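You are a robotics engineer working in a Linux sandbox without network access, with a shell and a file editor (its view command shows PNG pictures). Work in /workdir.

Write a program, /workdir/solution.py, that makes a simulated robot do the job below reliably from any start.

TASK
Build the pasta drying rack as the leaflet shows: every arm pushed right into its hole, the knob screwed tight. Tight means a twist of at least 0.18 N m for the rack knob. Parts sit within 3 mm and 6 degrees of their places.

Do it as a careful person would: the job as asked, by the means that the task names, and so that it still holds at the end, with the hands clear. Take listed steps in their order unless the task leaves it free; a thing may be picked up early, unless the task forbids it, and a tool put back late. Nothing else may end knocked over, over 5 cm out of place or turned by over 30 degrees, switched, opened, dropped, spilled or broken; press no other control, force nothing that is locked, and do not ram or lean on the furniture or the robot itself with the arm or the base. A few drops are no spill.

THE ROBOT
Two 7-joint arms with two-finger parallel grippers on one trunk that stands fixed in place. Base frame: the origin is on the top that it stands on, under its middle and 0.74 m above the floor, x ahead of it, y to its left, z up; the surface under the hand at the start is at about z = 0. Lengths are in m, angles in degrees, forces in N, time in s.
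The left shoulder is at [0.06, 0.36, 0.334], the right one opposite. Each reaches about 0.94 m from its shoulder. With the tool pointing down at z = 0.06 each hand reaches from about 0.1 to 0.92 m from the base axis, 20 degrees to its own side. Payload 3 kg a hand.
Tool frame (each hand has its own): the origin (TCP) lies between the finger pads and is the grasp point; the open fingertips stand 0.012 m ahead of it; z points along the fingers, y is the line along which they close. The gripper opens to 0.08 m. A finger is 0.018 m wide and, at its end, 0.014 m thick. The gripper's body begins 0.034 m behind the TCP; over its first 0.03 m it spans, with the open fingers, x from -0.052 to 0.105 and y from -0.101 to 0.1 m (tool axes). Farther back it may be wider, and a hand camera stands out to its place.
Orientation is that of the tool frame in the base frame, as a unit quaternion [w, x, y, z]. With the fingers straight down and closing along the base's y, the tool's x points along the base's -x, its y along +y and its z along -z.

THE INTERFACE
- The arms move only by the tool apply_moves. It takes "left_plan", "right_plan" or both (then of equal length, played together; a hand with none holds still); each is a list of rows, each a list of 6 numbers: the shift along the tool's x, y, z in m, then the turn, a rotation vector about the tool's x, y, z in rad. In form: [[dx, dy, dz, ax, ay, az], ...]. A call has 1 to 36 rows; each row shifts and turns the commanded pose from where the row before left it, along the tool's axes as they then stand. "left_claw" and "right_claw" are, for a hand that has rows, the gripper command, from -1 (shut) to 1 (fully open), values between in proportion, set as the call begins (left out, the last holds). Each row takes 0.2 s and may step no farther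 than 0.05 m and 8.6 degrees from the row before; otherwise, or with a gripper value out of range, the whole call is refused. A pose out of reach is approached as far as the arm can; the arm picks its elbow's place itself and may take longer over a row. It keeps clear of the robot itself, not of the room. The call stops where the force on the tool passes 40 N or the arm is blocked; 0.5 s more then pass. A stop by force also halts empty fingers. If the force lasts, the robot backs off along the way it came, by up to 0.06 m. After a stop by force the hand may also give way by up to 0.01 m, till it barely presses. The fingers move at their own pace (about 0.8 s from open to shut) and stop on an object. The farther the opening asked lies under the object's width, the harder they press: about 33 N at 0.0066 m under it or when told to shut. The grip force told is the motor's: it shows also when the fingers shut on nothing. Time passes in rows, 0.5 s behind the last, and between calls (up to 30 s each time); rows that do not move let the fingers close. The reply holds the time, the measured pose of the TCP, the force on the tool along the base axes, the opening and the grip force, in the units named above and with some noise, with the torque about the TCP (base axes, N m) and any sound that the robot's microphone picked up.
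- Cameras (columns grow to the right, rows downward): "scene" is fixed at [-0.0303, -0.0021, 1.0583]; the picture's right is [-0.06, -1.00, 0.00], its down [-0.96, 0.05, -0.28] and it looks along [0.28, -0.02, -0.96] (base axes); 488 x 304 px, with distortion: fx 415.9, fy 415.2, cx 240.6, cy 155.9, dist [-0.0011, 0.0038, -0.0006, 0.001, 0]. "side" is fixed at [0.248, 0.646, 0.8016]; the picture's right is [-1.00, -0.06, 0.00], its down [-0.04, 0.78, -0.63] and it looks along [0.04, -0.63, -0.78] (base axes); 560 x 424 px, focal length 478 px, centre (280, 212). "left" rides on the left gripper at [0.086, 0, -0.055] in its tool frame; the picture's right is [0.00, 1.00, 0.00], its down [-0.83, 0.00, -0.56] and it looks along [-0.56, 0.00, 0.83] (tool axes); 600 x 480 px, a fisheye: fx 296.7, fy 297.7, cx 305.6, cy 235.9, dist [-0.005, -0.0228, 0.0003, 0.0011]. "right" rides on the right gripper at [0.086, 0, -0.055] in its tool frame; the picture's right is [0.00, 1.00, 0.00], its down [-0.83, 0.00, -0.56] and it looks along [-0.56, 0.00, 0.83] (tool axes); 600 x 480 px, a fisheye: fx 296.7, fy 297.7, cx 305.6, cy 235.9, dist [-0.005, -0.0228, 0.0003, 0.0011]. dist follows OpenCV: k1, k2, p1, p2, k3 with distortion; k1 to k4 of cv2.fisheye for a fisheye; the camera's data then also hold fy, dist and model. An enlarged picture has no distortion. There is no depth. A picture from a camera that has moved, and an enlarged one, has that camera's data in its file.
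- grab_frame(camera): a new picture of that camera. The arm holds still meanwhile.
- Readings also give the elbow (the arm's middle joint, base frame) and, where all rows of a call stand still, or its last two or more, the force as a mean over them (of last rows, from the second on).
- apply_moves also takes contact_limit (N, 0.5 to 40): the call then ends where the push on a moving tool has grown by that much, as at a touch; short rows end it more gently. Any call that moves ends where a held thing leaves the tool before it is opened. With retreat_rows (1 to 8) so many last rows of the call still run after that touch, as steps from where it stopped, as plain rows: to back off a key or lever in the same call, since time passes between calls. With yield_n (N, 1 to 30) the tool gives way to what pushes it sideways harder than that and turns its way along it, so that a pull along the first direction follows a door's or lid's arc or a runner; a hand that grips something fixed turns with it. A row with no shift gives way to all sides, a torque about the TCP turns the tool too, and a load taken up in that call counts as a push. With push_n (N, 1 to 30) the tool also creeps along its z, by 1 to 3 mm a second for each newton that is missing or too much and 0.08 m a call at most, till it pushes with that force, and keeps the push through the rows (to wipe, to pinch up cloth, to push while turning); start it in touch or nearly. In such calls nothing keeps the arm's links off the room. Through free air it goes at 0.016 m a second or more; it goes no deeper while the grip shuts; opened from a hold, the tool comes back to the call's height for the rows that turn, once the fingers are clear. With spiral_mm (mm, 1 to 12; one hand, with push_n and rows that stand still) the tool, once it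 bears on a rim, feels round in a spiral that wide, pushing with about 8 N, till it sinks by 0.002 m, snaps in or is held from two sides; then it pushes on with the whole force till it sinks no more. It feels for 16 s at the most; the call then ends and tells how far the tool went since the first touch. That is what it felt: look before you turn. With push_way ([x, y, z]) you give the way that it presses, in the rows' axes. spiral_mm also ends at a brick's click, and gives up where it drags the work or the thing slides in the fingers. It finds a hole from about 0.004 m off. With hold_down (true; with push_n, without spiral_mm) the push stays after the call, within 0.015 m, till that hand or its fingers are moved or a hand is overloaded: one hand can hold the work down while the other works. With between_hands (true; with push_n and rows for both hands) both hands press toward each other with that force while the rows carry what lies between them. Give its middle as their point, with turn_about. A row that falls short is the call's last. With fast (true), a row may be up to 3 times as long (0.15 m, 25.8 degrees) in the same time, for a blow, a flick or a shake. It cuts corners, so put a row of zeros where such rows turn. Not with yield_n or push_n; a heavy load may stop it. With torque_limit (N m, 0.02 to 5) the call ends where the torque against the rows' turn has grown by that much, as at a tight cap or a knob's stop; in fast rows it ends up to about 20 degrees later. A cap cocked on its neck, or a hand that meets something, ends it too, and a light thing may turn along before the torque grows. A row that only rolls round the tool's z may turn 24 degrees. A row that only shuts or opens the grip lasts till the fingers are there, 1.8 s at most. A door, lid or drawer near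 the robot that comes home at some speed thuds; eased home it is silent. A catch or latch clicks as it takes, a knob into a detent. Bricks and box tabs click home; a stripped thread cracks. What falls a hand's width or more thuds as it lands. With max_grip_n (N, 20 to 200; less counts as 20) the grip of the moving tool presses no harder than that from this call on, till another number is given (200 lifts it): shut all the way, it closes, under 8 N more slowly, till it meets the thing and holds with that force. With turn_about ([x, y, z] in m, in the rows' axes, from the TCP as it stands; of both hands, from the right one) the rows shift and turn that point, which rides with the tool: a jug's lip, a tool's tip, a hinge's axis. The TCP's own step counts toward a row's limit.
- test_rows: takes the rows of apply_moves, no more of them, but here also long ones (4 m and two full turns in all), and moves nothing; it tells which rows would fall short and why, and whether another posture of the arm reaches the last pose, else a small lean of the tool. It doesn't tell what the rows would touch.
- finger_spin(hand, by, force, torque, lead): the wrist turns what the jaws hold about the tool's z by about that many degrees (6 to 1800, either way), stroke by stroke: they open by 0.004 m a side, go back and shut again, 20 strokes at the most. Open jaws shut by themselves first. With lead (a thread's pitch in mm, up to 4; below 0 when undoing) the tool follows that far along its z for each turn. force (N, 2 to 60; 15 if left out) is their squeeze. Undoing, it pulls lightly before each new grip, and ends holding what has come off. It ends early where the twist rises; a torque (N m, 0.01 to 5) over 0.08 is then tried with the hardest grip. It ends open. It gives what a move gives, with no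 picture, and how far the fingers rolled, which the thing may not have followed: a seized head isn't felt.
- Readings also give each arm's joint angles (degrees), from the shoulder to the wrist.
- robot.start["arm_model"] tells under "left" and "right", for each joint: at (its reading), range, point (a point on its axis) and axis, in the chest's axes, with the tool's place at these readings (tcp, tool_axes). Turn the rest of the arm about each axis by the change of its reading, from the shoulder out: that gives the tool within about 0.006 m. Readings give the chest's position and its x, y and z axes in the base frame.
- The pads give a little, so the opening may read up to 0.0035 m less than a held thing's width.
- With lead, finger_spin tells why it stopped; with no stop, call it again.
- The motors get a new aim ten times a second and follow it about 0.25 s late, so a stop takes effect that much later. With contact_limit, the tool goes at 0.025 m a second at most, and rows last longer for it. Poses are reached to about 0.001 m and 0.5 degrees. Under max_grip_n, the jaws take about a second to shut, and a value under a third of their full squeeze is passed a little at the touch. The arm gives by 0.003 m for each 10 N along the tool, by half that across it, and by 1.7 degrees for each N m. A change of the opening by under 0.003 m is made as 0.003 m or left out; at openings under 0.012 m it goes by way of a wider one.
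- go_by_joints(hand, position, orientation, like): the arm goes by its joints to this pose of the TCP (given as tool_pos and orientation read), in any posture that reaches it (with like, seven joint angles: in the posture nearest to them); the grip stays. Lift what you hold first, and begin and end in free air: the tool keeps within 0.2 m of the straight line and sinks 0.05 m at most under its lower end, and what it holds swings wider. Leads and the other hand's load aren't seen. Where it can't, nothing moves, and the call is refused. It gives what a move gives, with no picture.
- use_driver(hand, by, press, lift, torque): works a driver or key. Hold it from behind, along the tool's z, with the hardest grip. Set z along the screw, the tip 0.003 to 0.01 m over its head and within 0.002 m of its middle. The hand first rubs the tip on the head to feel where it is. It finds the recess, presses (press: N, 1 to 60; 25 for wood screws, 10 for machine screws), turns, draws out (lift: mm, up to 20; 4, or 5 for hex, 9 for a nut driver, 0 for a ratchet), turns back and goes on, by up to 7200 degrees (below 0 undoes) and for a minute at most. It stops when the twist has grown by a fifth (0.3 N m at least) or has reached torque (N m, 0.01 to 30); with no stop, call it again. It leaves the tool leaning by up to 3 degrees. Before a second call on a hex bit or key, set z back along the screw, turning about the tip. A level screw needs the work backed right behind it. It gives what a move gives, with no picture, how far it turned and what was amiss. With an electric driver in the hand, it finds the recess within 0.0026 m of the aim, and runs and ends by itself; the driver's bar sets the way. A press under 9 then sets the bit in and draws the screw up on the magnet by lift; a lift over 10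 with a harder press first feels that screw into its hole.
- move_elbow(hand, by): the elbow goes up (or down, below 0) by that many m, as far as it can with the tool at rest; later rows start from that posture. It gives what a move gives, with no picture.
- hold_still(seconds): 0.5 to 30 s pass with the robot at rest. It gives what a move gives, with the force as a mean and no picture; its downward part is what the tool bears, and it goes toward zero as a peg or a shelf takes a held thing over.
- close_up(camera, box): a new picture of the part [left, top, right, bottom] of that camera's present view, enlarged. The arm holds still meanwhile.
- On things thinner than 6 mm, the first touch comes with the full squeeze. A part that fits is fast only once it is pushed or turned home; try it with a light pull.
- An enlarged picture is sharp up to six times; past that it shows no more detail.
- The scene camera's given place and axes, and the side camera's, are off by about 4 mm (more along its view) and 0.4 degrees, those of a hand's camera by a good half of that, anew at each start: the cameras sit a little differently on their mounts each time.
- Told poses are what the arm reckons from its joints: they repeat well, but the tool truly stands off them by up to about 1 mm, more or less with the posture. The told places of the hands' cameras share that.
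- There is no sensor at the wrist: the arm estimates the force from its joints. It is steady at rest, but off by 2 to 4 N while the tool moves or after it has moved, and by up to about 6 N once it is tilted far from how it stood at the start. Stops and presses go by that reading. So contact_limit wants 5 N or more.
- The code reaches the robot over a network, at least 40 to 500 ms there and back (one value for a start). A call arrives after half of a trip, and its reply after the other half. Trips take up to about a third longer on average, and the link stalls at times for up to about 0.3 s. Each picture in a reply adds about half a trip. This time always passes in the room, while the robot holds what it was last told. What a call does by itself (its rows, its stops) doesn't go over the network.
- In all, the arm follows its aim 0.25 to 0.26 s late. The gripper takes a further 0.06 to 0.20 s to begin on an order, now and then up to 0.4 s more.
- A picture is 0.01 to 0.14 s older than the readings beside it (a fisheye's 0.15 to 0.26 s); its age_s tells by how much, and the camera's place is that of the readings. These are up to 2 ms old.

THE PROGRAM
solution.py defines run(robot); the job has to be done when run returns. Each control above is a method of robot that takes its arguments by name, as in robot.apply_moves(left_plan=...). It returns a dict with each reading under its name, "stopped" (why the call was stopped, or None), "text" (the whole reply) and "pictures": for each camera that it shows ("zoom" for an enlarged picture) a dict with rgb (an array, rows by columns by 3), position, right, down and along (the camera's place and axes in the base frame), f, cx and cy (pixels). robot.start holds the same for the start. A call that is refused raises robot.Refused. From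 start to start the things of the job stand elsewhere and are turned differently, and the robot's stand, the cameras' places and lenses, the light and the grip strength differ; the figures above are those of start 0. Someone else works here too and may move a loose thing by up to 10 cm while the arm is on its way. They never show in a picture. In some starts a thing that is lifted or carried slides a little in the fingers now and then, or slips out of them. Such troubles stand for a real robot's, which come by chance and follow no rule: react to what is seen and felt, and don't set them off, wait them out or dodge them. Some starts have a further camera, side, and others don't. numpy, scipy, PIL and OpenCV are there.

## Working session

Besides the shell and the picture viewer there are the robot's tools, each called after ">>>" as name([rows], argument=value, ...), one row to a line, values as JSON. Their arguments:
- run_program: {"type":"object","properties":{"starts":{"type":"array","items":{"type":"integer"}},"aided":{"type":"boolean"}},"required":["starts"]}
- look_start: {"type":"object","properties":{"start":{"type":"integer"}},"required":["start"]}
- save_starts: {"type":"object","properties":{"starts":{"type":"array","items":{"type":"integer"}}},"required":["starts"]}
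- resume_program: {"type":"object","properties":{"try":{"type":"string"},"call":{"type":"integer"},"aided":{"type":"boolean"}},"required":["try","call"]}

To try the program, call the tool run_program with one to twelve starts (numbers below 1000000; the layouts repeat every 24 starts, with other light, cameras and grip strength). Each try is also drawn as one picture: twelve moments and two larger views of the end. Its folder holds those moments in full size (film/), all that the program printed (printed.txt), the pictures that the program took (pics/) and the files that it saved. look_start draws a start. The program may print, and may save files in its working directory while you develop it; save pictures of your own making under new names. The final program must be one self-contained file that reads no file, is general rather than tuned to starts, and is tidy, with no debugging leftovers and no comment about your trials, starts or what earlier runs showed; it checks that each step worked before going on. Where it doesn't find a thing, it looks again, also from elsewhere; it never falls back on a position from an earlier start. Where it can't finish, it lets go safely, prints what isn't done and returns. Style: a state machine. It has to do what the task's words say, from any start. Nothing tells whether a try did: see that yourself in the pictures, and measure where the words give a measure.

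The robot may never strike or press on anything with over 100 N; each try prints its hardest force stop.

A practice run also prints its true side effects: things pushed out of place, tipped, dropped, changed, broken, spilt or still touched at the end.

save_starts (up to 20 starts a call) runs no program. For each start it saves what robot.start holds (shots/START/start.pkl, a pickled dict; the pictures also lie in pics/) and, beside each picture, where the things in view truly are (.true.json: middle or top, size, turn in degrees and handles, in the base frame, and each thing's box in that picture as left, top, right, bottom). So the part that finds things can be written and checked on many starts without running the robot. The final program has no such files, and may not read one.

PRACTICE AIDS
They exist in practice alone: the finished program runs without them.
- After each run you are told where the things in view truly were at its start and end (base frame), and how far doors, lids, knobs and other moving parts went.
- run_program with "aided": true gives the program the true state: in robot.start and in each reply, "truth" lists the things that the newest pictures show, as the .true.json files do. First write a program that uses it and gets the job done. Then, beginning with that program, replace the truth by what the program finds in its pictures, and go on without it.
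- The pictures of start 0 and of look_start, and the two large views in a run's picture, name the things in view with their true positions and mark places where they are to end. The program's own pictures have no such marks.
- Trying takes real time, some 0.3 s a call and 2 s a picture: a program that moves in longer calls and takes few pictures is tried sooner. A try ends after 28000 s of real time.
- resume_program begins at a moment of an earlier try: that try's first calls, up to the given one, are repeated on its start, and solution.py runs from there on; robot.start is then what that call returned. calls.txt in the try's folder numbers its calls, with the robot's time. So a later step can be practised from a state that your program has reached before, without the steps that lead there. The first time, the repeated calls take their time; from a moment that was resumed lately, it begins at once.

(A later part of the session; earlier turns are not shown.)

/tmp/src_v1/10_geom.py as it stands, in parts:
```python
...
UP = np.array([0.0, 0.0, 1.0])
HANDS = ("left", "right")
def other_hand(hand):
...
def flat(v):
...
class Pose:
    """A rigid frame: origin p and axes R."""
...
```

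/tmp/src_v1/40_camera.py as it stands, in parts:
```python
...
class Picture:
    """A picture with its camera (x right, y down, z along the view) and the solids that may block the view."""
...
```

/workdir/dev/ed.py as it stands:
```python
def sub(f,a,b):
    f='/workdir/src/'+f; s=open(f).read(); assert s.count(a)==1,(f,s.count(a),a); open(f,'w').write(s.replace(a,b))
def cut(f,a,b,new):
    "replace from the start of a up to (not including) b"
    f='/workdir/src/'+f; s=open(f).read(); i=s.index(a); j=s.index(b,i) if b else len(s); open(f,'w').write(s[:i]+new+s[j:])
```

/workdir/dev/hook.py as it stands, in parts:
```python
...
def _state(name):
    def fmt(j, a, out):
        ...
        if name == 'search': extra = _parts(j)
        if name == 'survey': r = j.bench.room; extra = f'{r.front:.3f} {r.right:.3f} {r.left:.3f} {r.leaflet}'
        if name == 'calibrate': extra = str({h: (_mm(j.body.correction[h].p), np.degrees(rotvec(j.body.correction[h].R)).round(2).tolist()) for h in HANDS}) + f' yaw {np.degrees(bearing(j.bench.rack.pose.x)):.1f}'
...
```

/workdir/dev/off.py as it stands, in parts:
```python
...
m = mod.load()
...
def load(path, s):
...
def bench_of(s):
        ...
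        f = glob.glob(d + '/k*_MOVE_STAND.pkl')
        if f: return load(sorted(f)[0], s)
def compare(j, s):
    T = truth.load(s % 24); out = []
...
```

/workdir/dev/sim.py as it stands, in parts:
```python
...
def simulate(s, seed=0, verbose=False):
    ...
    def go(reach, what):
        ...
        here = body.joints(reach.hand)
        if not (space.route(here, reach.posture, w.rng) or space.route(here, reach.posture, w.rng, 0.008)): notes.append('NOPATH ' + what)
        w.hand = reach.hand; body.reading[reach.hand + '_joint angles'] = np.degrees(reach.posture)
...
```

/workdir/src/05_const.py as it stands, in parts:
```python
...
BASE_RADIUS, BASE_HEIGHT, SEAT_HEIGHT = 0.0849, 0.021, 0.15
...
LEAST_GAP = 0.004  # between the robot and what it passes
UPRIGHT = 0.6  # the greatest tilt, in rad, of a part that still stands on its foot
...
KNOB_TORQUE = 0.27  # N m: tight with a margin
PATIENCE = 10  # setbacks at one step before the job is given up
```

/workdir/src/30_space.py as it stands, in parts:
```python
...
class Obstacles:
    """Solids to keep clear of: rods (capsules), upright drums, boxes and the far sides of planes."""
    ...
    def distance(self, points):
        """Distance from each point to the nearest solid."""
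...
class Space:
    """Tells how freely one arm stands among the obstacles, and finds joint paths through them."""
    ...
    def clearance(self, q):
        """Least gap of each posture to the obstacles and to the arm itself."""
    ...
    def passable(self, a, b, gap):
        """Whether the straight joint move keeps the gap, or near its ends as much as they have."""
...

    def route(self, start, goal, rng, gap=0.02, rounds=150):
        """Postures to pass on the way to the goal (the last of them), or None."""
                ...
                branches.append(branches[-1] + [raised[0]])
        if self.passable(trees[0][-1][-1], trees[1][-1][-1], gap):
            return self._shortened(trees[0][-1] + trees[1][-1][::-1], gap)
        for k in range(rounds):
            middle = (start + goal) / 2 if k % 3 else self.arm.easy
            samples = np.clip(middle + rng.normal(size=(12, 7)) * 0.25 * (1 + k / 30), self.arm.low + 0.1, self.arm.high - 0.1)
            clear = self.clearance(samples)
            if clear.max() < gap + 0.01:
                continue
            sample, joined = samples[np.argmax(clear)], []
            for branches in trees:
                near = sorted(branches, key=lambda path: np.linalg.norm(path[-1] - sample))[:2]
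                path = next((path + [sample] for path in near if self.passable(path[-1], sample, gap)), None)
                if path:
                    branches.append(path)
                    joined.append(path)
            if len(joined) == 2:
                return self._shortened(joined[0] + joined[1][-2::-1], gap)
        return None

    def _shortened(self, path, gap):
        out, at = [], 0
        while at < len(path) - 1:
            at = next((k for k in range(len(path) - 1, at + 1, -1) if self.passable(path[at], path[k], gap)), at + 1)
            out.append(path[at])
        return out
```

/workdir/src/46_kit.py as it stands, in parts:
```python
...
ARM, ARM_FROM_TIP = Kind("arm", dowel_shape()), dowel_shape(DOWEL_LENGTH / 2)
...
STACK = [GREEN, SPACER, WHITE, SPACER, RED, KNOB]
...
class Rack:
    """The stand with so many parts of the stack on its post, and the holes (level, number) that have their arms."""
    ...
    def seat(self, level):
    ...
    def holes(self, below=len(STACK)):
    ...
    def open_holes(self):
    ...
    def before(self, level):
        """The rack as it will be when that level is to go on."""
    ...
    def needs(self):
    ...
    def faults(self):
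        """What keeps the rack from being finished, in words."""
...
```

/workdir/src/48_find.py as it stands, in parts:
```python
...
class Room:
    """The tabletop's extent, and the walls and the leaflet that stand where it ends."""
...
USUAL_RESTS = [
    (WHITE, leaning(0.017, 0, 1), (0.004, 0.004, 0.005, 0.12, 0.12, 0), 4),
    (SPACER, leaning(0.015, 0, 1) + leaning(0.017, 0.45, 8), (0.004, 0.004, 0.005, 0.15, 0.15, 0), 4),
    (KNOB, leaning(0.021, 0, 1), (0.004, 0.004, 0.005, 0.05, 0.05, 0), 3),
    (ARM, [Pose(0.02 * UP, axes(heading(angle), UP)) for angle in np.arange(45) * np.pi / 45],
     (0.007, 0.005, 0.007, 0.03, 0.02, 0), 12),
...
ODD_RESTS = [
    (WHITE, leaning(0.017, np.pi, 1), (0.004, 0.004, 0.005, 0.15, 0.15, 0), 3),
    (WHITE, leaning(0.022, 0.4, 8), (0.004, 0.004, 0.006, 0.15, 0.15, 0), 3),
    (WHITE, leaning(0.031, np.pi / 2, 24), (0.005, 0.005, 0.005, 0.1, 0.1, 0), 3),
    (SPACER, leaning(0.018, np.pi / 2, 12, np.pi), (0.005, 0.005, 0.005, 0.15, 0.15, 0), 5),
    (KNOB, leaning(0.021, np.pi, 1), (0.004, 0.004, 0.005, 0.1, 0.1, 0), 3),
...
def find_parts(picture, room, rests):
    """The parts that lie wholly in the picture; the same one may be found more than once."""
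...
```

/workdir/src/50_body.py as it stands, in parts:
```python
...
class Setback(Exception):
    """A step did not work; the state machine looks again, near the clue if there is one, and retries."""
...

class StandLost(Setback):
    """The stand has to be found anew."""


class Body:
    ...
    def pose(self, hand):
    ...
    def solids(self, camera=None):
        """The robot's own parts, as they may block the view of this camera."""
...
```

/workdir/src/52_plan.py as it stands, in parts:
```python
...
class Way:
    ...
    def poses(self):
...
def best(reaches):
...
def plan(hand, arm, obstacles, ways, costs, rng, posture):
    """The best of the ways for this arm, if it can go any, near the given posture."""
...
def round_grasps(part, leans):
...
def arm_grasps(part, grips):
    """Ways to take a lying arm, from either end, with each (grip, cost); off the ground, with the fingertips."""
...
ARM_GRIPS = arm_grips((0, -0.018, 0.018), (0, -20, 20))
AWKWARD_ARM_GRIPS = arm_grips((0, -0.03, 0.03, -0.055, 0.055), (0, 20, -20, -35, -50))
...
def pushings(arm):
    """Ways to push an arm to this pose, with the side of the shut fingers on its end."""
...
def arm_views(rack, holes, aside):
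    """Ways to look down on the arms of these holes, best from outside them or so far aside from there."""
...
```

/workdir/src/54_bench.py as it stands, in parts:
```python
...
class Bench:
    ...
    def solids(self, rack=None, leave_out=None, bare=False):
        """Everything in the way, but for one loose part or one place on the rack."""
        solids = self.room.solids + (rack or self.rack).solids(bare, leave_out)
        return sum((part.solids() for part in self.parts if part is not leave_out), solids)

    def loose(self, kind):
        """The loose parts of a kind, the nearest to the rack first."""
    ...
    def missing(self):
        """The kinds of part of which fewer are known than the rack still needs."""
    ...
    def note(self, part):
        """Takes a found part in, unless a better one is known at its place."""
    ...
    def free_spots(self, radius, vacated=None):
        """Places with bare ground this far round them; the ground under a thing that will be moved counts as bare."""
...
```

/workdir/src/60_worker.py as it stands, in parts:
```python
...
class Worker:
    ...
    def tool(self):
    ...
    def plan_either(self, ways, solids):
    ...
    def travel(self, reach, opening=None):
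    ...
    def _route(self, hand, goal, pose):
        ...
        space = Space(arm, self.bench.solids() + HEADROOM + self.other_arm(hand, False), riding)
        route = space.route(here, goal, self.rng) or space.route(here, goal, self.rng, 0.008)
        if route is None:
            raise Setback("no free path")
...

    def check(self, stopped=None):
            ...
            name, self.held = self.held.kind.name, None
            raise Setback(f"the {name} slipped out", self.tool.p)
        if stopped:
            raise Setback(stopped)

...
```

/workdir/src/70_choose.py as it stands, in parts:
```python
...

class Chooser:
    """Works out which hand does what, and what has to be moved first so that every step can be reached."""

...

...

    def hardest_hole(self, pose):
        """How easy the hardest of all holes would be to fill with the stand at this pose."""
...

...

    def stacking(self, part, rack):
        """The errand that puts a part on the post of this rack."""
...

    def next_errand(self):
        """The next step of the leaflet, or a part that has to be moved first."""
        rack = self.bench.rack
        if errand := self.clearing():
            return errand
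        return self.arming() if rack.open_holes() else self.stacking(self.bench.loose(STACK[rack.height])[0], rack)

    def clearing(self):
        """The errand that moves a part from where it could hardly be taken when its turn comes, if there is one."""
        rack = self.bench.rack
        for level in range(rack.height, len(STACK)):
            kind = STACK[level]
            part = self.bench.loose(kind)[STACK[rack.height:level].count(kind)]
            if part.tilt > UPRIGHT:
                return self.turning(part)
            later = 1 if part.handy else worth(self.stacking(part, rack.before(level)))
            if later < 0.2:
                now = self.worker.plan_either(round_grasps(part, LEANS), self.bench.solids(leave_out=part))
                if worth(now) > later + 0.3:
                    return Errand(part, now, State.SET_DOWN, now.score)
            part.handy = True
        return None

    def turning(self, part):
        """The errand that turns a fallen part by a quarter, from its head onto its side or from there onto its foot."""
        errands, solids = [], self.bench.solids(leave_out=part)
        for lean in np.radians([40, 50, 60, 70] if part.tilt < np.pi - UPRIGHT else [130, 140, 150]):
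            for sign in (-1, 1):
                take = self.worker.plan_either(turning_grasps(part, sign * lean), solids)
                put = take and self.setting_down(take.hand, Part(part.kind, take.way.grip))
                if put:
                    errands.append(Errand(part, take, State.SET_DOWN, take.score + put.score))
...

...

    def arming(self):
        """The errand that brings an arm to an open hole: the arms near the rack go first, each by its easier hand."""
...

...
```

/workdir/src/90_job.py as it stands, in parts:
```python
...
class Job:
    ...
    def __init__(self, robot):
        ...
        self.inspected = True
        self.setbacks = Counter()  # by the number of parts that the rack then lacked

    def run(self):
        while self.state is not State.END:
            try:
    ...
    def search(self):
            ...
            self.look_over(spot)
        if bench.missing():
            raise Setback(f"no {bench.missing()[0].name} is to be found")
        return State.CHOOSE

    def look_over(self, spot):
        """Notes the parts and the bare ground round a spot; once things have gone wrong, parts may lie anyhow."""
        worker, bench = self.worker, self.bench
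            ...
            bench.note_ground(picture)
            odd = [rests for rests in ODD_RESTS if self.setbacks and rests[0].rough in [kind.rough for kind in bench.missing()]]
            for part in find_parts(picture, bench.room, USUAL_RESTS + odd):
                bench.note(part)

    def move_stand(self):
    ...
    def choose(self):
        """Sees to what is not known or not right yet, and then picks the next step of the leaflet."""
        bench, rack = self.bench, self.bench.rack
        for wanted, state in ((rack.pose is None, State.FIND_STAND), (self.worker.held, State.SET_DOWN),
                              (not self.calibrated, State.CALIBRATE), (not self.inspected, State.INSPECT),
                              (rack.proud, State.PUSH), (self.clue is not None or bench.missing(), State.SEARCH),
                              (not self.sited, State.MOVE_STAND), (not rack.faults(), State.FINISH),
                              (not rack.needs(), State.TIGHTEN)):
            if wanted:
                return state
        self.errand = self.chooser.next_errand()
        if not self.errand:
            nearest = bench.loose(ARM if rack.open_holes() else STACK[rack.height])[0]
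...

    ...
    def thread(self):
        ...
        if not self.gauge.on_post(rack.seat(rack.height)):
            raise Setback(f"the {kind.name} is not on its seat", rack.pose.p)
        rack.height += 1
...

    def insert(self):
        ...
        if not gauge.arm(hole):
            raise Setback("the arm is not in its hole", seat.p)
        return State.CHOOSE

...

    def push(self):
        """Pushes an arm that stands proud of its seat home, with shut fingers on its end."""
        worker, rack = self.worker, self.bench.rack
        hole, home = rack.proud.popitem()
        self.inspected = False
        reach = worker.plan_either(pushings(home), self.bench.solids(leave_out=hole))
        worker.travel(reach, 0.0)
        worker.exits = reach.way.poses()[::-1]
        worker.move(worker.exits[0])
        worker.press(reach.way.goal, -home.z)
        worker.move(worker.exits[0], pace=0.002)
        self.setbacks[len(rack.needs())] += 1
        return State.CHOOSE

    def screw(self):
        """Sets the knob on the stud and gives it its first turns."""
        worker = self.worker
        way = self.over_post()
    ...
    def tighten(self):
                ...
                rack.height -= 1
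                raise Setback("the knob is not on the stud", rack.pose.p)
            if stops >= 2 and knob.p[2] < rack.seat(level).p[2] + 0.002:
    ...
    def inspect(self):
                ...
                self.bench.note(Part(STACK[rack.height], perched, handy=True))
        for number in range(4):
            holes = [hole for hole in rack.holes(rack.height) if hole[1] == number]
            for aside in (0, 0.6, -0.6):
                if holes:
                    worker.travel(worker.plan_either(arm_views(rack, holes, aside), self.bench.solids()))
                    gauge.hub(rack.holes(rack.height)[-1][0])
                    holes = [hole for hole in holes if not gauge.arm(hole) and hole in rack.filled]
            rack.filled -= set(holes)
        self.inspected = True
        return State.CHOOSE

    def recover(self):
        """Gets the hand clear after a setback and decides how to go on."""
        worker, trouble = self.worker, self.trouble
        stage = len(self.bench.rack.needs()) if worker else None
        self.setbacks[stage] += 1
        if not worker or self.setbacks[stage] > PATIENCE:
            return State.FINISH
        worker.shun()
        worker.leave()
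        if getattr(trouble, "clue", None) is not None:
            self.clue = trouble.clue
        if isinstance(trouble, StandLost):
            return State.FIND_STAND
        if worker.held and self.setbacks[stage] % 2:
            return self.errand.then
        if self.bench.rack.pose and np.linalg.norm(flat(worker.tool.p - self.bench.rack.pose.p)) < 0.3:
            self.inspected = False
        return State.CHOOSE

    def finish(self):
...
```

```bash
cd /workdir && ./py - <<'P'
from ed import *
cut('70_choose.py','    def hardest_hole','    def stacking','''    def hardest_hole(self, pose, floor=-np.inf):
        """How easy the hardest of all holes would be to fill with the stand at this pose; below the floor, any will do."""
        score, shoulders = np.inf, [self.worker.body.arms[hand].shoulder for hand in HANDS]
        outward = {hole: Rack(pose).arm(hole).p for hole in Rack(pose).holes()}
        for hole in sorted(outward, key=lambda hole: np.linalg.norm(outward[hole] - shoulders, axis=1).min()):
            rack = Rack(pose, hole[0] + 1, set(Rack(pose).holes(hole[0] + 1)) - {hole})
            score = min(score, easiest(lambda hand: self.insertion(hand, hole, rack=rack)))
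            if score < floor:
                break
        return score

    def better_site(self):
        """A pose near by for the bare stand, if there is too little room round it where it is."""
        bench, here = self.bench, self.bench.rack.pose
        score, site = self.hardest_hole(here), None
        fixed = sum((arm.foot for arm in self.worker.body.arms.values()), bench.room.solids)
        spots = bench.free_spots(BASE_RADIUS + 0.006, bench.rack.solids())
        swept = bench.solids(bare=True).distance(np.linspace(here.p, spots, 8)[1:] + (BASE_RADIUS + 0.002) * UP)
        spots = spots[(np.linalg.norm(spots - here.p, axis=1) > 0.02) & (swept.min(0) > 0)]
        merit = 3 * np.minimum(fixed.distance(spots + 0.3 * UP), 0.26) - np.linalg.norm(spots - here.p, axis=1)
        for spot in scattered(spots, merit, 0.03, 12):
            if score > 0:
                break
            there = self.hardest_hole(Pose(spot, here.R), score + 0.15)
            if there > score + 0.15:
                score, site = there, Pose(spot, here.R)
        return site

''')
sub('70_choose.py','''class Chooser:''','''def easiest(planner):
    """The score of the hand that has it easier, or of the first that has it easy."""
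    left = worth(planner(HANDS[0]))
    return left if left > 0.3 else max(left, worth(planner(HANDS[1])))


def scattered(spots, merit, spacing, count):
    """The best of the spots that lie so far apart."""
    chosen = []
    for spot in spots[np.argsort(-merit)]:
        if len(chosen) < count and all(np.linalg.norm(spot - other) > spacing for other in chosen):
            chosen.append(spot)
    return chosen


class Chooser:''')
P
sed -n 1,200p /tmp/hm.py
```

```text
from map import *
import sys
s=int(sys.argv[1]); j=bench_of(s); c=j.chooser; b=j.bench; rack=b.rack
fixed = sum((arm.foot for arm in j.body.arms.values()), b.room.solids)
spots=b.free_spots(m.BASE_RADIUS+0.006,rack.solids()); spots=[p for p in spots if np.linalg.norm(p-rack.pose.p)<0.2]
used=[]
for p in spots:
    if all(np.linalg.norm(p-u)>0.028 for u in used):
        used.append(p); print(s,p[:2].round(3),[round(float(c.hardest_hole(m.Pose(p,m.rot(np.radians(y)*m.UP)@rack.pose.R))),2) for y in (0,30,60)],'fixed',fixed.distance(np.array([p+0.16*m.UP,p+0.26*m.UP,p+0.4*m.UP])).round(3),flush=True)
```

```bash
cd /workdir && ./py - <<'P'
from ed import *
sub('70_choose.py','''        swept = bench.solids(bare=True).distance(np.linspace(here.p, spots, 8)[1:] + (BASE_RADIUS + 0.002) * UP)
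        spots = spots[(np.linalg.norm(spots - here.p, axis=1) > 0.02) & (swept.min(0) > 0)]
''','''        passing = bench.clutter().distance(np.linspace(here.p, spots, 8)[1:] + BASE_HEIGHT * UP).min(0)
        spots = spots[(np.linalg.norm(spots - here.p, axis=1) > 0.02) & (passing > BASE_RADIUS + 0.002)]
''')
sub('54_bench.py','''        solids = self.room.solids + (rack or self.rack).solids(bare, leave_out)
        return sum((part.solids() for part in self.parts if part is not leave_out), solids)
''','''        return self.room.solids + (rack or self.rack).solids(bare, leave_out) + self.clutter(leave_out)

    def clutter(self, leave_out=None):
        return sum((part.solids() for part in self.parts if part is not leave_out), Obstacles())
''')
cut('70_choose.py','    def next_errand','    def turning','''    def next_errand(self):
        """The next step of the leaflet, or a part that has to be moved first."""
        rack = self.bench.rack
        if errand := self.clearing():
            return errand
        if rack.open_holes():
            return self.arming()
        part = self.bench.loose(STACK[rack.height])[0]
        return self.stacking(part, rack) or self.shifting(part)

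    def clearing(self):
        """The errand that moves a part from where it could hardly be taken when its turn comes, if there is one."""
        rack = self.bench.rack
        for level in range(rack.height, len(STACK)):
            kind = STACK[level]
            part = self.bench.loose(kind)[STACK[rack.height:level].count(kind)]
            if part.tilt > UPRIGHT:
                return self.turning(part)
            later = 1 if part.handy else worth(self.stacking(part, rack.before(level)))
            if later < 0.1 and worth(now := self.shifting(part)) > later + 0.3:
                return now
            part.handy = later > -1
        return None

    def shifting(self, part):
        """The errand that takes a part, by whatever grip will do, to where it can be taken properly."""
        ways = arm_grasps(part, AWKWARD_ARM_GRIPS) if part.kind is ARM else round_grasps(part, LEANS)
        take = self.worker.plan_either(ways, self.bench.solids(leave_out=part))
        return take and Errand(part, take, State.SET_DOWN, take.score)

''')
cut('70_choose.py','    def arming',None,'''    def taking(self, hand, part, grips=ARM_GRIPS, rack=None):
        return self.worker.plan(hand, arm_grasps(part, grips), self.bench.solids(rack, part))

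    def access(self, part, rack):
        """How easily a loose arm could be taken beside this rack."""
        return easiest(lambda hand: self.taking(hand, part, rack=rack))

    def arming(self):
        """The errand that gets an arm toward an open hole; those that the rack would come to overhang go first."""
        rack, arms = self.bench.rack, self.bench.loose(ARM)
        puts = {(hand, hole): self.insertion(hand, hole) for hand in HANDS for hole in rack.open_holes()}
        if not any(puts.values()):
            return None
        for part in arms:
            part.handy = part.handy or self.access(part, rack.before(len(STACK) - 1)) > 0.1
        urgent = [part for part in arms if not part.handy]
        for parts, spared in ((urgent, urgent), (arms, [])):
            if errand := self.fitting(parts, puts, spared) or next(filter(None, map(self.shifting, parts)), None):
                return errand
        return None

    def fitting(self, parts, puts, spared):
        """The errand that puts one of these arms, rather an early one, into a hole that leaves the spared ones in reach."""
        rack, found = self.bench.rack, None
        blocks = {hole: {part for part in spared if self.access(part, Rack(rack.pose, rack.height, rack.filled | {hole})) < -0.3}
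                  for hole in rack.open_holes()}
        for rank, part in enumerate(parts):
            holes = [hole for hole in blocks if blocks[hole] <= {part}]
            for hand in HANDS if holes else ():
                hole = max(holes, key=lambda hole: min(worth(puts[hand, hole]), 0.4) - worth(puts[other_hand(hand), hole]) / 3)
                put = puts[hand, hole]
                take = put and self.taking(hand, part, [(put.way.grip, 0)])
                if put and worth(take) < 0.2:
                    take = self.taking(hand, part)
                    put = take and self.insertion(hand, hole, [(take.way.grip, 0)])
                if take and put:
                    score = min(take.score, put.score) + (take.score + put.score) / 4 - 0.1 * rank
                    found = best([found, Errand(part, take, State.INSERT, score, hole)])
            if worth(found) > 0.35 - 0.1 * rank:
                break
        return found
''')
s=open('dev/off.py').read()
s=s.replace("        if f: return load(sorted(f)[0], s)\n","""        if f:
            j = load(sorted(f)[0], s); ps = []
            for f in sorted(glob.glob(d + '/pics/00[4-7]_left.png') + glob.glob(d + '/pics/00[4-7]_right.png'))[:2]:
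                a = json.load(open(f[:-3] + 'json')); a['rgb'] = cv2.imread(f)[..., ::-1].copy(); ps.append(m.Picture(a))
            j.bench.room = m.Room(ps); return j
""")
open('dev/off.py','w').write(s)
P
cat dev/mod.py; (./py dev/sim.py 0 0 2 4 6 8 10 12 14 16 18 20 22 > /tmp/a.txt 2>&1 &  ./py dev/sim.py 0 1 3 5 7 9 11 13 15 17 19 21 > /tmp/b.txt 2>&1; wait; cat /tmp/a.txt /tmp/b.txt)
```

```text
import glob,sys,types
def load(pattern='/workdir/src/*.py'):
    m=types.ModuleType('sol'); sys.modules['sol']=m
    for f in sorted(glob.glob(pattern)): exec(compile(open(f).read(),f,'exec'),m.__dict__)
    return m
Still running in the background as job /tmp/bash_jobs.1000/f7b49a5b502b (pid 6759).
```

```bash
cat /tmp/a.txt /tmp/b.txt | sort -n | cut -c1-330
```

```text
0 OK 71s stage spa[,0.21,-0.2,]l>[0.5  0.25]; stage kno[,0.2,,-0.41]l>[0.48 0.52]; stage gre[0.03,0.1,]r>[ 0.45 -0.52] | low [(-0.56, 'take gre[0.03,0.1,]r'), (-0.35, 'take kno[,0.2,,-0.41]l'), (-0.09, 'take whi[0.2,,0.33]r')]
1 OK 46s stage spa[,0.32,-0.13]l>[0.5  0.48]; stage red[0.21,0.36]r>[ 0.5  -0.47]; stage kno[,0.25,-0.36]l>[0.51 0.4 ] | low [(0.2, 'take red[0.21,0.36]r'), (0.3, 'take whi[0.07,0.21]r'), (0.42, 'take kno[,0.25,-0.36]l')]
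2 OK 81s stage arm[,0.38,-0.4,]r>[ 0.5  -0.64] | low [(-0.12, 'take spa[,0.27,-0.46]r'), (0.09, 'ins(2, 2)'), (0.11, 'take kno[,0.25,-0.52]r')]
3 OK 78s stage whi[0.19,0.41]r>[ 0.51 -0.4 ]; stage kno[,0.25,-0.31]l>[0.48 0.53]; stage arm[,0.39,-0.13]l>[ 0.58 -0.29]; stage arm[,0.39,-0.16]r>[ 0.54 -0.43] | low [(-0.32, 'take whi[0.19,0.41]r'), (-0.1, 'take arm[,0.39,-0.13]l'), (-0.06, 'take red[0.05,0.21]r')]
4 OK 42s stage spa[,0.29,-0.27]l>[0.46 0.56]; stage spa[,0.35,-0.28]r>[ 0.43 -0.61]; stage kno[,0.22,-0.53]r>[ 0.38 -0.64] | low [(-0.29, 'ins(2, 2)'), (0.01, 'ins(0, 2)'), (0.07, 'take whi[0.09,0.21]r')]
5 OK 53s stage spa[,0.22,-0.23]l>[0.5  0.48]; stage kno[,0.24,-0.41]l>[0.51 0.37] | low [(-0.1, 'take kno[,0.24,-0.41]l'), (0.2, 'take spa[,0.26,-0.35]l'), (0.38, 'take gre[0.06,0.13]r')]
6 OK 61s stage spa[,0.32,-0.3,]l>[0.46 0.56]; stage kno[,0.28,-0.54]r>[ 0.43 -0.61] | low [(-0.12, 'take arm[,0.38,-0.38]l'), (0.23, 'ins(0, 0)'), (0.35, 'take spa[,0.21,-0.31]l')]
7 OK 78s stand [ 0.244 -0.108]->[ 0.304 -0.097]; stage spa[,0.29,-0.26]l>[0.46 0.56]; stage kno[,0.23,-0.51]r>[ 0.43 -0.61] | low [(-0.11, 'take red[0.11,0.05]r'), (0.23, 'take arm[,0.37,-0.37]r'), (0.25, 'ins(4, 2)')]
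8 OK 118s stand [ 0.267 -0.135]->[ 0.32  -0.113]; stage spa[,0.25,-0.29]l>[0.46 0.56]; stage spa[,0.19,-0.43]r>[ 0.5  -0.45]; stage kno[,0.2,,-0.54]r>[ 0.46 -0.56]; stage arm[0.34,0.12]r>[ 0.58 -0.56] | low [(-0.68, 'take spa[,0.19,-0.43]r'), (0.18, 'take arm[,0.33,-0.37]l'), (0.24, 'take arm[,0.34,-0.45]r')]
9 OK 61s stage spa[,0.29,-0.17]l>[0.5  0.47]; stage kno[,0.22,-0.44]l>[0.51 0.36]; stage arm[,0.39,-0.27]r>[ 0.58 -0.4 ]; stage arm[0.39,0.18]r>[ 0.58 -0.4 ] | low [(0.15, 'take kno[,0.22,-0.44]l'), (0.29, 'take spa[,0.23,-0.31]l'), (0.44, 'ins(2, 1)')]
10 OK 53s stage spa[,0.23,-0.16]l>[0.5  0.47]; stage kno[,0.25,-0.41]l>[0.51 0.4 ] | low [(0.01, 'take kno[,0.25,-0.41]l'), (0.16, 'take red[0.23,0.31]r'), (0.25, 'take whi[0.1,,0.15]r')]
11 OK 95s stand [ 0.242 -0.101]->[ 0.304 -0.111]; stage spa[,0.41,-0.21]r>[ 0.46 -0.56]; stage spa[,0.21,-0.3,]l>[0.51 0.35]; stage kno[,0.25,-0.45]r>[ 0.51 -0.48] | low [(0.0, 'take kno[,0.25,-0.45]r'), (0.13, 'ins(0, 3)'), (0.24, 'ins(2, 3)')]
12 OK 107s stage spa[,0.25,-0.17]l>[0.51 0.36]; stage kno[,0.26,-0.41]l>[0.5  0.48]; NOPATH take red[0.05,0.13]r | low [(0.02, 'take kno[,0.26,-0.41]l'), (0.15, 'take red[0.05,0.13]r'), (0.32, 'take spa[,0.24,-0.34]l')]
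13 OK 80s stand [ 0.221 -0.141]->[ 0.384 -0.177]; stage spa[,0.22,-0.29]l>[0.51 0.37]; stage kno[,0.25,-0.51]r>[ 0.43 -0.61] | low [(-0.04, 'take spa[,0.22,-0.36]l'), (0.22, 'ins(2, 2)'), (0.24, 'take arm[,0.39,-0.41]r')]
14 OK 61s stand [ 0.247 -0.269]->[ 0.4   -0.245] | low [(0.18, 'take arm[,0.4,,-0.51]r'), (0.24, 'take spa[,0.28,-0.52]r'), (0.36, 'take spa[,0.23,-0.52]r')]
15 OK 68s stand [ 0.254 -0.13 ]->[ 0.272 -0.113]; stage spa[,0.25,-0.32]l>[0.46 0.56]; stage red[0.25,0.08]l>[0.51 0.37] | low [(-0.19, 'take spa[,0.27,-0.37]l'), (0.12, 'take kno[,0.24,-0.54]r'), (0.25, 'ins(0, 2)')]
16 OK 60s stand [ 0.293 -0.105]->[ 0.32  -0.113]; stage kno[,0.22,-0.51]r>[ 0.43 -0.61]; stage arm[,0.37,-0.36]r>[ 0.54 -0.61] | low [(-0.0, 'ins(2, 2)'), (0.02, 'take spa[,0.24,-0.42]r'), (0.15, 'take arm[,0.37,-0.36]r')]
17 OK 50s stand [0.281 0.076]->[0.304 0.077]; stage red[0.1,0.2]r>[ 0.53 -0.35]; stage kno[,0.27,-0.33]l>[0.48 0.53] | low [(-0.13, 'take whi[0.25,0.43]l'), (0.05, 'ins(2, 1)'), (0.45, 'ins(0, 1)')]
18 OK 59s stage whi[0.12,0.17]r>[ 0.51 -0.36]; stage kno[,0.25,-0.38]l>[0.5  0.47] | low [(0.16, 'ins(0, 2)'), (0.17, 'ins(2, 1)'), (0.19, 'take whi[0.12,0.17]r')]
19 OK 41s stage kno[,0.23,-0.43]r>[ 0.48 -0.52] | low [(0.22, 'take kno[,0.23,-0.43]r'), (0.28, 'take spa[,0.25,-0.23]l'), (0.49, 'ins(0, 1)')]
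20 OK 62s stand [ 0.312 -0.119]->[ 0.336 -0.113] | low [(0.08, 'take kno[,0.27,-0.53]r'), (0.14, 'take spa[,0.26,-0.37]l'), (0.32, 'ins(2, 2)')]
21 OK 81s stand [ 0.31  -0.127]->[ 0.336 -0.113]; stage spa[,0.45,-0.26]r>[ 0.43 -0.61]; stage kno[,0.21,-0.51]r>[ 0.51 -0.42]; NOPATH take spa[,0.28,-0.26]l; NOPATH thread spa[,0.28,-0.26]l | low [(0.16, 'take spa[,0.28,-0.26]l'), (0.25, 'take gre[0.13,0.03]r'), (0.3, 'take arm[,0.39,-0.36]r')]
22 OK 76s stand [ 0.223 -0.053]->[ 0.256 -0.045]; stage spa[,0.39,-0.16]l>[0.5  0.47]; stage kno[,0.26,-0.42]r>[ 0.48 -0.52] | low [(0.08, 'take red[0.05,0.14]r'), (0.12, 'take kno[,0.26,-0.42]r'), (0.2, 'ins(0, 3)')]
```

```bash
cd /workdir && cat > /tmp/np.py <<'P'
from sim import *
import sim, pickle
cases=[]
R=m.Space.route
def route(self,start,goal,rng,gap=0.02,rounds=150):
    out=R(self,start,goal,rng,gap,rounds)
    if out is None: cases.append((self.arm,self.obstacles,self.extra,start,goal,gap))
    return out
m.Space.route=route
for s in sys.argv[2:]: simulate(int(s),0)
pickle.dump(cases,open(sys.argv[1],'wb'))
for a,o,e,s,g,gap in cases:
    sp=m.Space(a,o,e); print(gap,np.degrees(s).round(),np.degrees(g).round(),sp.clearance(np.array([s,g])).round(3))
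P
./py /tmp/np.py /tmp/c1.pkl 12 0 > /tmp/a.txt 2>&1 & ./py /tmp/np.py /tmp/c2.pkl 21 3 > /tmp/b.txt 2>&1; wait; cut -c1-200 /tmp/a.txt /tmp/b.txt
```

```text
12 OK 94s stage spa[,0.25,-0.17]l>[0.51 0.36]; stage kno[,0.26,-0.41]l>[0.5  0.48]; NOPATH take red[0.05,0.13]r | low [(0.02, 'take kno[,0.26,-0.41]l'), (0.15, 'take red[0.05,0.13]r'), (0.32, 'take sp
0 OK 63s stage spa[,0.21,-0.2,]l>[0.5  0.25]; stage kno[,0.2,,-0.41]l>[0.48 0.52]; stage gre[0.03,0.1,]r>[ 0.45 -0.52] | low [(-0.56, 'take gre[0.03,0.1,]r'), (-0.35, 'take kno[,0.2,,-0.41]l'), (-0.09
0.02 [-22. -72.   0. 144.   0. 110. -22.] [  13.   56.   75.  135.  -74.   55. -162.] [0.105 0.022]
0.008 [-22. -72.   0. 144.   0. 110. -22.] [  13.   56.   75.  135.  -74.   55. -162.] [0.105 0.022]
0.02 [  13.   56.   75.  135.  -74.   55. -162.] [  47.  -29.    6.  144.    3.   66. -156.] [0.022 0.058]
0.02 [-22. -72.   0. 144.   0. 110. -22.] [ 75.  26.  -0. 119.   0.  37.  -1.] [0.105 0.015]
0.02 [ 75.  26.  -0. 119.   0.  37.  -1.] [ 38.  11. -22. 147.  10.  23.   7.] [0.015 0.03 ]
21 OK 88s stand [ 0.31  -0.127]->[ 0.336 -0.113]; stage spa[,0.45,-0.26]r>[ 0.43 -0.61]; stage kno[,0.21,-0.51]r>[ 0.51 -0.42]; NOPATH take spa[,0.28,-0.26]l; NOPATH thread spa[,0.28,-0.26]l | low [(0
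3 OK 79s stage whi[0.19,0.41]r>[ 0.51 -0.4 ]; stage kno[,0.25,-0.31]l>[0.48 0.53]; stage arm[,0.39,-0.13]l>[ 0.58 -0.29]; stage arm[,0.39,-0.16]r>[ 0.54 -0.43] | low [(-0.32, 'take whi[0.19,0.41]r'), 
0.02 [ 47.  -8.   0. 133.   0.  55. -37.] [ 59.  37.  12. 103. -10.  41.  61.] [0.092 0.007]
0.008 [ 47.  -8.   0. 133.   0.  55. -37.] [ 59.  37.  12. 103. -10.  41.  61.] [0.092 0.007]
0.02 [ 59.  37.  12. 103. -10.  41.  61.] [ 55.  -1.   5. 116.   0.  65.  64.] [0.007 0.056]
0.008 [ 59.  37.  12. 103. -10.  41.  61.] [ 55.  -1.   5. 116.   0.  65.  64.] [0.007 0.056]
0.02 [-22. -72.   0. 144.   0. 110. -22.] [ 77.  23.  16. 135.  39.   5. -68.] [0.064 0.015]
0.02 [ 77.  23.  16. 135.  39.   5. -68.] [ 52. -11.  -4. 130.  22.  57. -84.] [0.015 0.053]
```

```bash
cd /workdir && ./py - <<'P'
from ed import *
cut('30_space.py','''        if self.passable(trees[0][-1][-1], trees[1][-1][-1], gap):''','    def _shortened','''        for k in range(rounds):
            branches, others = trees[k % 2], trees[1 - k % 2]
            for other in self._nearest(others, branches[-1][-1]):
                if self.passable(branches[-1][-1], other[-1], gap):
                    path = branches[-1] + other[::-1]
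                    return self._shortened(path[::-1] if k % 2 else path, gap)
            self._branch_out(others, (start + goal) / 2 if k % 3 else self.arm.easy, rng, gap)
        return None

    @staticmethod
    def _nearest(branches, q):
        return sorted(branches, key=lambda path: np.linalg.norm(path[-1] - q))[:2] + branches[-1:]

    def _branch_out(self, branches, middle, rng, gap):
        """Adds a path that ends in a free posture near the middle, or else in a freer one beside an end."""
        for centre, spread in ((middle, rng.uniform(0.2, 0.8)), (rng.choice([path[-1] for path in branches]), 0.12)):
            samples = np.clip(centre + spread * rng.normal(size=(24, 7)), self.arm.low + 0.1, self.arm.high - 0.1)
            sample = samples[np.argmax(self.clearance(samples))]
            for path in self._nearest(branches, sample):
                if self.clearance(sample)[0] > gap and self.passable(path[-1], sample, gap):
                    branches.append(path + [sample])
                    return

''')
P
cat > /tmp/rt.py <<'P'
from off import *
import time
class U(pickle.Unpickler):
    pass
for f in ('/tmp/c1.pkl','/tmp/c2.pkl'):
  for a,o,e,s,g,gap in pickle.load(open(f,'rb')):
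    sp=m.Space(a,o,e); res=[]; t=time.time()
    for seed in range(4):
        r=sp.route(s,g,np.random.default_rng(seed),gap); res.append(len(r) if r else None)
    print(gap,sp.clearance(np.array([s,g])).round(3),res,round((time.time()-t)/4,1))
P
./py /tmp/rt.py
```

```text
0.02 [0.105 0.022] [None, 5, None, 5] 18.0
0.008 [0.105 0.022] [3, 3, 3, 3] 2.2
0.02 [0.022 0.058] [None, None, 4, 4] 21.9
0.02 [0.105 0.015] [3, 3, 3, 3] 2.0
0.02 [0.015 0.03 ] [3, 3, 3, 4] 0.7
0.02 [0.092 0.007] [None, None, None, None] 13.9
0.008 [0.092 0.007] [None, 3, None, None] 13.2
0.02 [0.007 0.056] [None, None, None, None] 14.0
0.008 [0.007 0.056] [None, None, None, None] 14.6
0.02 [0.064 0.015] [3, 4, 2, 4] 4.4
0.02 [0.015 0.053] [2, 3, 4, 3] 8.8
```

```bash
cd /workdir && ./py - <<'P'
from ed import *
sub('30_space.py','gap=0.02, rounds=150','gap=0.02, rounds=60')
sub('60_worker.py','''        route = space.route(here, goal, self.rng) or space.route(here, goal, self.rng, 0.008)
''','''        route = next(filter(None, (space.route(here, goal, self.rng, gap) for gap in (0.02, 0.01, LEAST_GAP))), None)
''')
sub('30_space.py','gap=0.02, rounds=60','gap, rounds=60')
sub('70_choose.py','if later < 0.1 and worth(now := self.shifting(part)) > later + 0.3:','if later < 0.25 and worth(now := self.shifting(part)) > later + 0.3:')
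sub('50_body.py','''class StandLost(Setback):
''','''class Mishap(Setback):
    """A setback in which a part may have fallen or the rack may have been knocked."""


class StandLost(Mishap):
''')
sub('60_worker.py','''raise Setback(f"the {name} slipped out", self.tool.p)''','''raise Mishap(f"the {name} slipped out", self.tool.p)''')
sub('60_worker.py','''raise Setback(stopped)''','''raise Mishap(stopped)''')
sub('90_job.py','''raise Setback(f"the {kind.name} is not on its seat", rack.pose.p)''','''raise Mishap(f"the {kind.name} is not on its seat", rack.pose.p)''')
sub('90_job.py','''raise Setback("the arm is not in its hole", seat.p)''','''raise Mishap("the arm is not in its hole", seat.p)''')
sub('90_job.py','''raise Setback("the knob is not on the stud", rack.pose.p)''','''raise Mishap("the knob is not on the stud", rack.pose.p)''')
sub('90_job.py','''        if getattr(trouble, "clue", None) is not None:
            self.clue = trouble.clue
        if isinstance(trouble, StandLost):
            return State.FIND_STAND
        if worker.held and self.setbacks[stage] % 2:
            return self.errand.then
        if self.bench.rack.pose and np.linalg.norm(flat(worker.tool.p - self.bench.rack.pose.p)) < 0.3:
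            self.inspected = False
        return State.CHOOSE
''','''        if getattr(trouble, "clue", None) is not None:
            self.clue = trouble.clue
        if isinstance(trouble, Mishap) and self.errand:
            self.fallen |= set() if worker.held else {self.errand.part.kind}
            self.inspected &= bool(rack.pose) and np.linalg.norm(flat(worker.tool.p - rack.pose.p)) > 0.3
        if isinstance(trouble, StandLost):
            return State.FIND_STAND
        return self.errand.then if worker.held and self.setbacks[stage] % 2 else State.CHOOSE
''')
sub('90_job.py','''        worker, trouble = self.worker, self.trouble
        stage = len(self.bench.rack.needs()) if worker else None
        self.setbacks[stage] += 1
        if not worker or self.setbacks[stage] > PATIENCE:
            return State.FINISH
''','''        if not self.worker:
            return State.FINISH
        worker, rack, trouble = self.worker, self.bench.rack, self.trouble
        stage = len(rack.needs())
        self.setbacks[stage] += 1
        if self.setbacks[stage] > PATIENCE:
            return State.FINISH
''')
sub('90_job.py','''        self.setbacks = Counter()  # by the number of parts that the rack then lacked
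''','''        self.setbacks = Counter()  # by the number of parts that the rack then lacked
        self.pushes = Counter()  # by hole
        self.fallen = set()  # the kinds of part that may lie anyhow
''')
sub('90_job.py','''        if bench.missing():
            raise Setback''','''        if bench.missing():
            self.fallen.update(bench.missing())
            raise Setback''')
sub('90_job.py','''        """Notes the parts and the bare ground round a spot; once things have gone wrong, parts may lie anyhow."""''','''        """Notes the parts and the bare ground round a spot."""''')
sub('90_job.py','''            odd = [rests for rests in ODD_RESTS if self.setbacks and rests[0].rough in [kind.rough for kind in bench.missing()]]
            for part in find_parts(picture, bench.room, USUAL_RESTS + odd):
                bench.note(part)
''','''            for part in find_parts(picture, bench.room, USUAL_RESTS):
                bench.note(part)
            for kind in self.fallen.intersection(bench.missing()):
                for part in find_parts(picture, bench.room, [rests for rests in ODD_RESTS if rests[0].rough is kind.rough]):
                    if part.kind is kind:
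                        bench.note(part)
''')
sub('90_job.py','''        bench, rack = self.bench, self.bench.rack
        for wanted, state in ((rack.pose is None, State.FIND_STAND), (self.worker.held, State.SET_DOWN),
                              (not self.calibrated, State.CALIBRATE), (not self.inspected, State.INSPECT),
                              (rack.proud, State.PUSH), (self.clue is not None or bench.missing(), State.SEARCH),
                              (not self.sited, State.MOVE_STAND), (not rack.faults(), State.FINISH),
                              (not rack.needs(), State.TIGHTEN)):
''','''        bench, rack = self.bench, self.bench.rack
        for wanted, state in ((rack.pose is None, State.FIND_STAND),
                              (self.worker.held, State.SET_DOWN),
                              (not self.calibrated, State.CALIBRATE),
                              (not self.inspected, State.INSPECT),
                              (any(self.pushes[hole] < 3 for hole in rack.proud), State.PUSH),
                              (self.clue is not None or bench.missing(), State.SEARCH),
                              (not self.sited, State.MOVE_STAND),
                              (not rack.needs(), State.FINISH if rack.tight else State.TIGHTEN)):
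''')
cut('90_job.py','    def push(self)','    def screw','''    def push(self):
        """Pushes an arm that stands proud of its seat home, with shut fingers on its end."""
        worker, rack = self.worker, self.bench.rack
        hole = min(rack.proud, key=self.pushes.__getitem__)
        self.pushes[hole] += 1
        self.look_at_arms([hole])
        if home := rack.proud.get(hole):
            reach = worker.plan_either(pushings(home), self.bench.solids(leave_out=hole))
            worker.travel(reach, 0.0)
            worker.exits = reach.way.poses()[::-1]
            worker.move(worker.exits[0])
            worker.press(reach.way.goal, -home.z)
            worker.move(worker.exits[0], pace=0.002)
            self.look_at_arms([hole])
        return State.CHOOSE

''')
cut('90_job.py','''        for number in range(4):
            holes = [hole for hole in rack.holes(rack.height)''','    def recover','''        for number in range(4):
            self.look_at_arms([hole for hole in rack.holes(rack.height) if hole[1] == number])
        self.inspected = True
        return State.CHOOSE

    def look_at_arms(self, holes):
        """Sees from above how the arms sit in these holes; one that doesn't show is sought from either side."""
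        worker, gauge, rack = self.worker, self.gauge, self.bench.rack
        for aside in (0, 0.6, -0.6):
            if holes:
                worker.travel(worker.plan_either(arm_views(rack, holes, aside), self.bench.solids()), 0.08)
                gauge.hub(rack.holes(rack.height)[-1][0])
                holes = [hole for hole in holes if not gauge.arm(hole) and hole in rack.filled]
        rack.filled -= set(holes)

''')
sub('05_const.py','PATIENCE = 10 ','PATIENCE = 8 ')
s=open('dev/sim.py').read()
s=s.replace("if not (space.route(here, reach.posture, w.rng) or space.route(here, reach.posture, w.rng, 0.008))","if not any(space.route(here, reach.posture, w.rng, g) for g in (0.02, 0.01, 0.004))")
open('dev/sim.py','w').write(s)
P
cat > /tmp/pat.py <<'P'
PATIENCE = 4
P
sed -i 's/{r.left:.3f} {r.leaflet}/{r.left:.3f} {r.leaflet((0,0,-.153)).round(3)}/' dev/hook.py
dev/build.sh dev/hook.py /tmp/pat.py && ./py dev/lint.py | grep -v "unused local"
```

```text
undefined _CKPT in run 2388
unused global _json
unused method P persistent_id
unused method U persistent_load
unknown attrs ['Pickler', 'Unpickler', '__module__', '_getframe', 'apply_moves', 'basename', 'close_up', 'co_name', 'f_back', 'f_code', 'finger_spin', 'go_by_joints', 'grab_frame', 'hold_still', 'open', 'path', 'time']
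long lines [1356, 1826, 2306, 2308, 2310, 2323, 2336, 2338, 2351, 2356, 2358, 2359, 2365, 2371, 2374, 2385, 2390]
```

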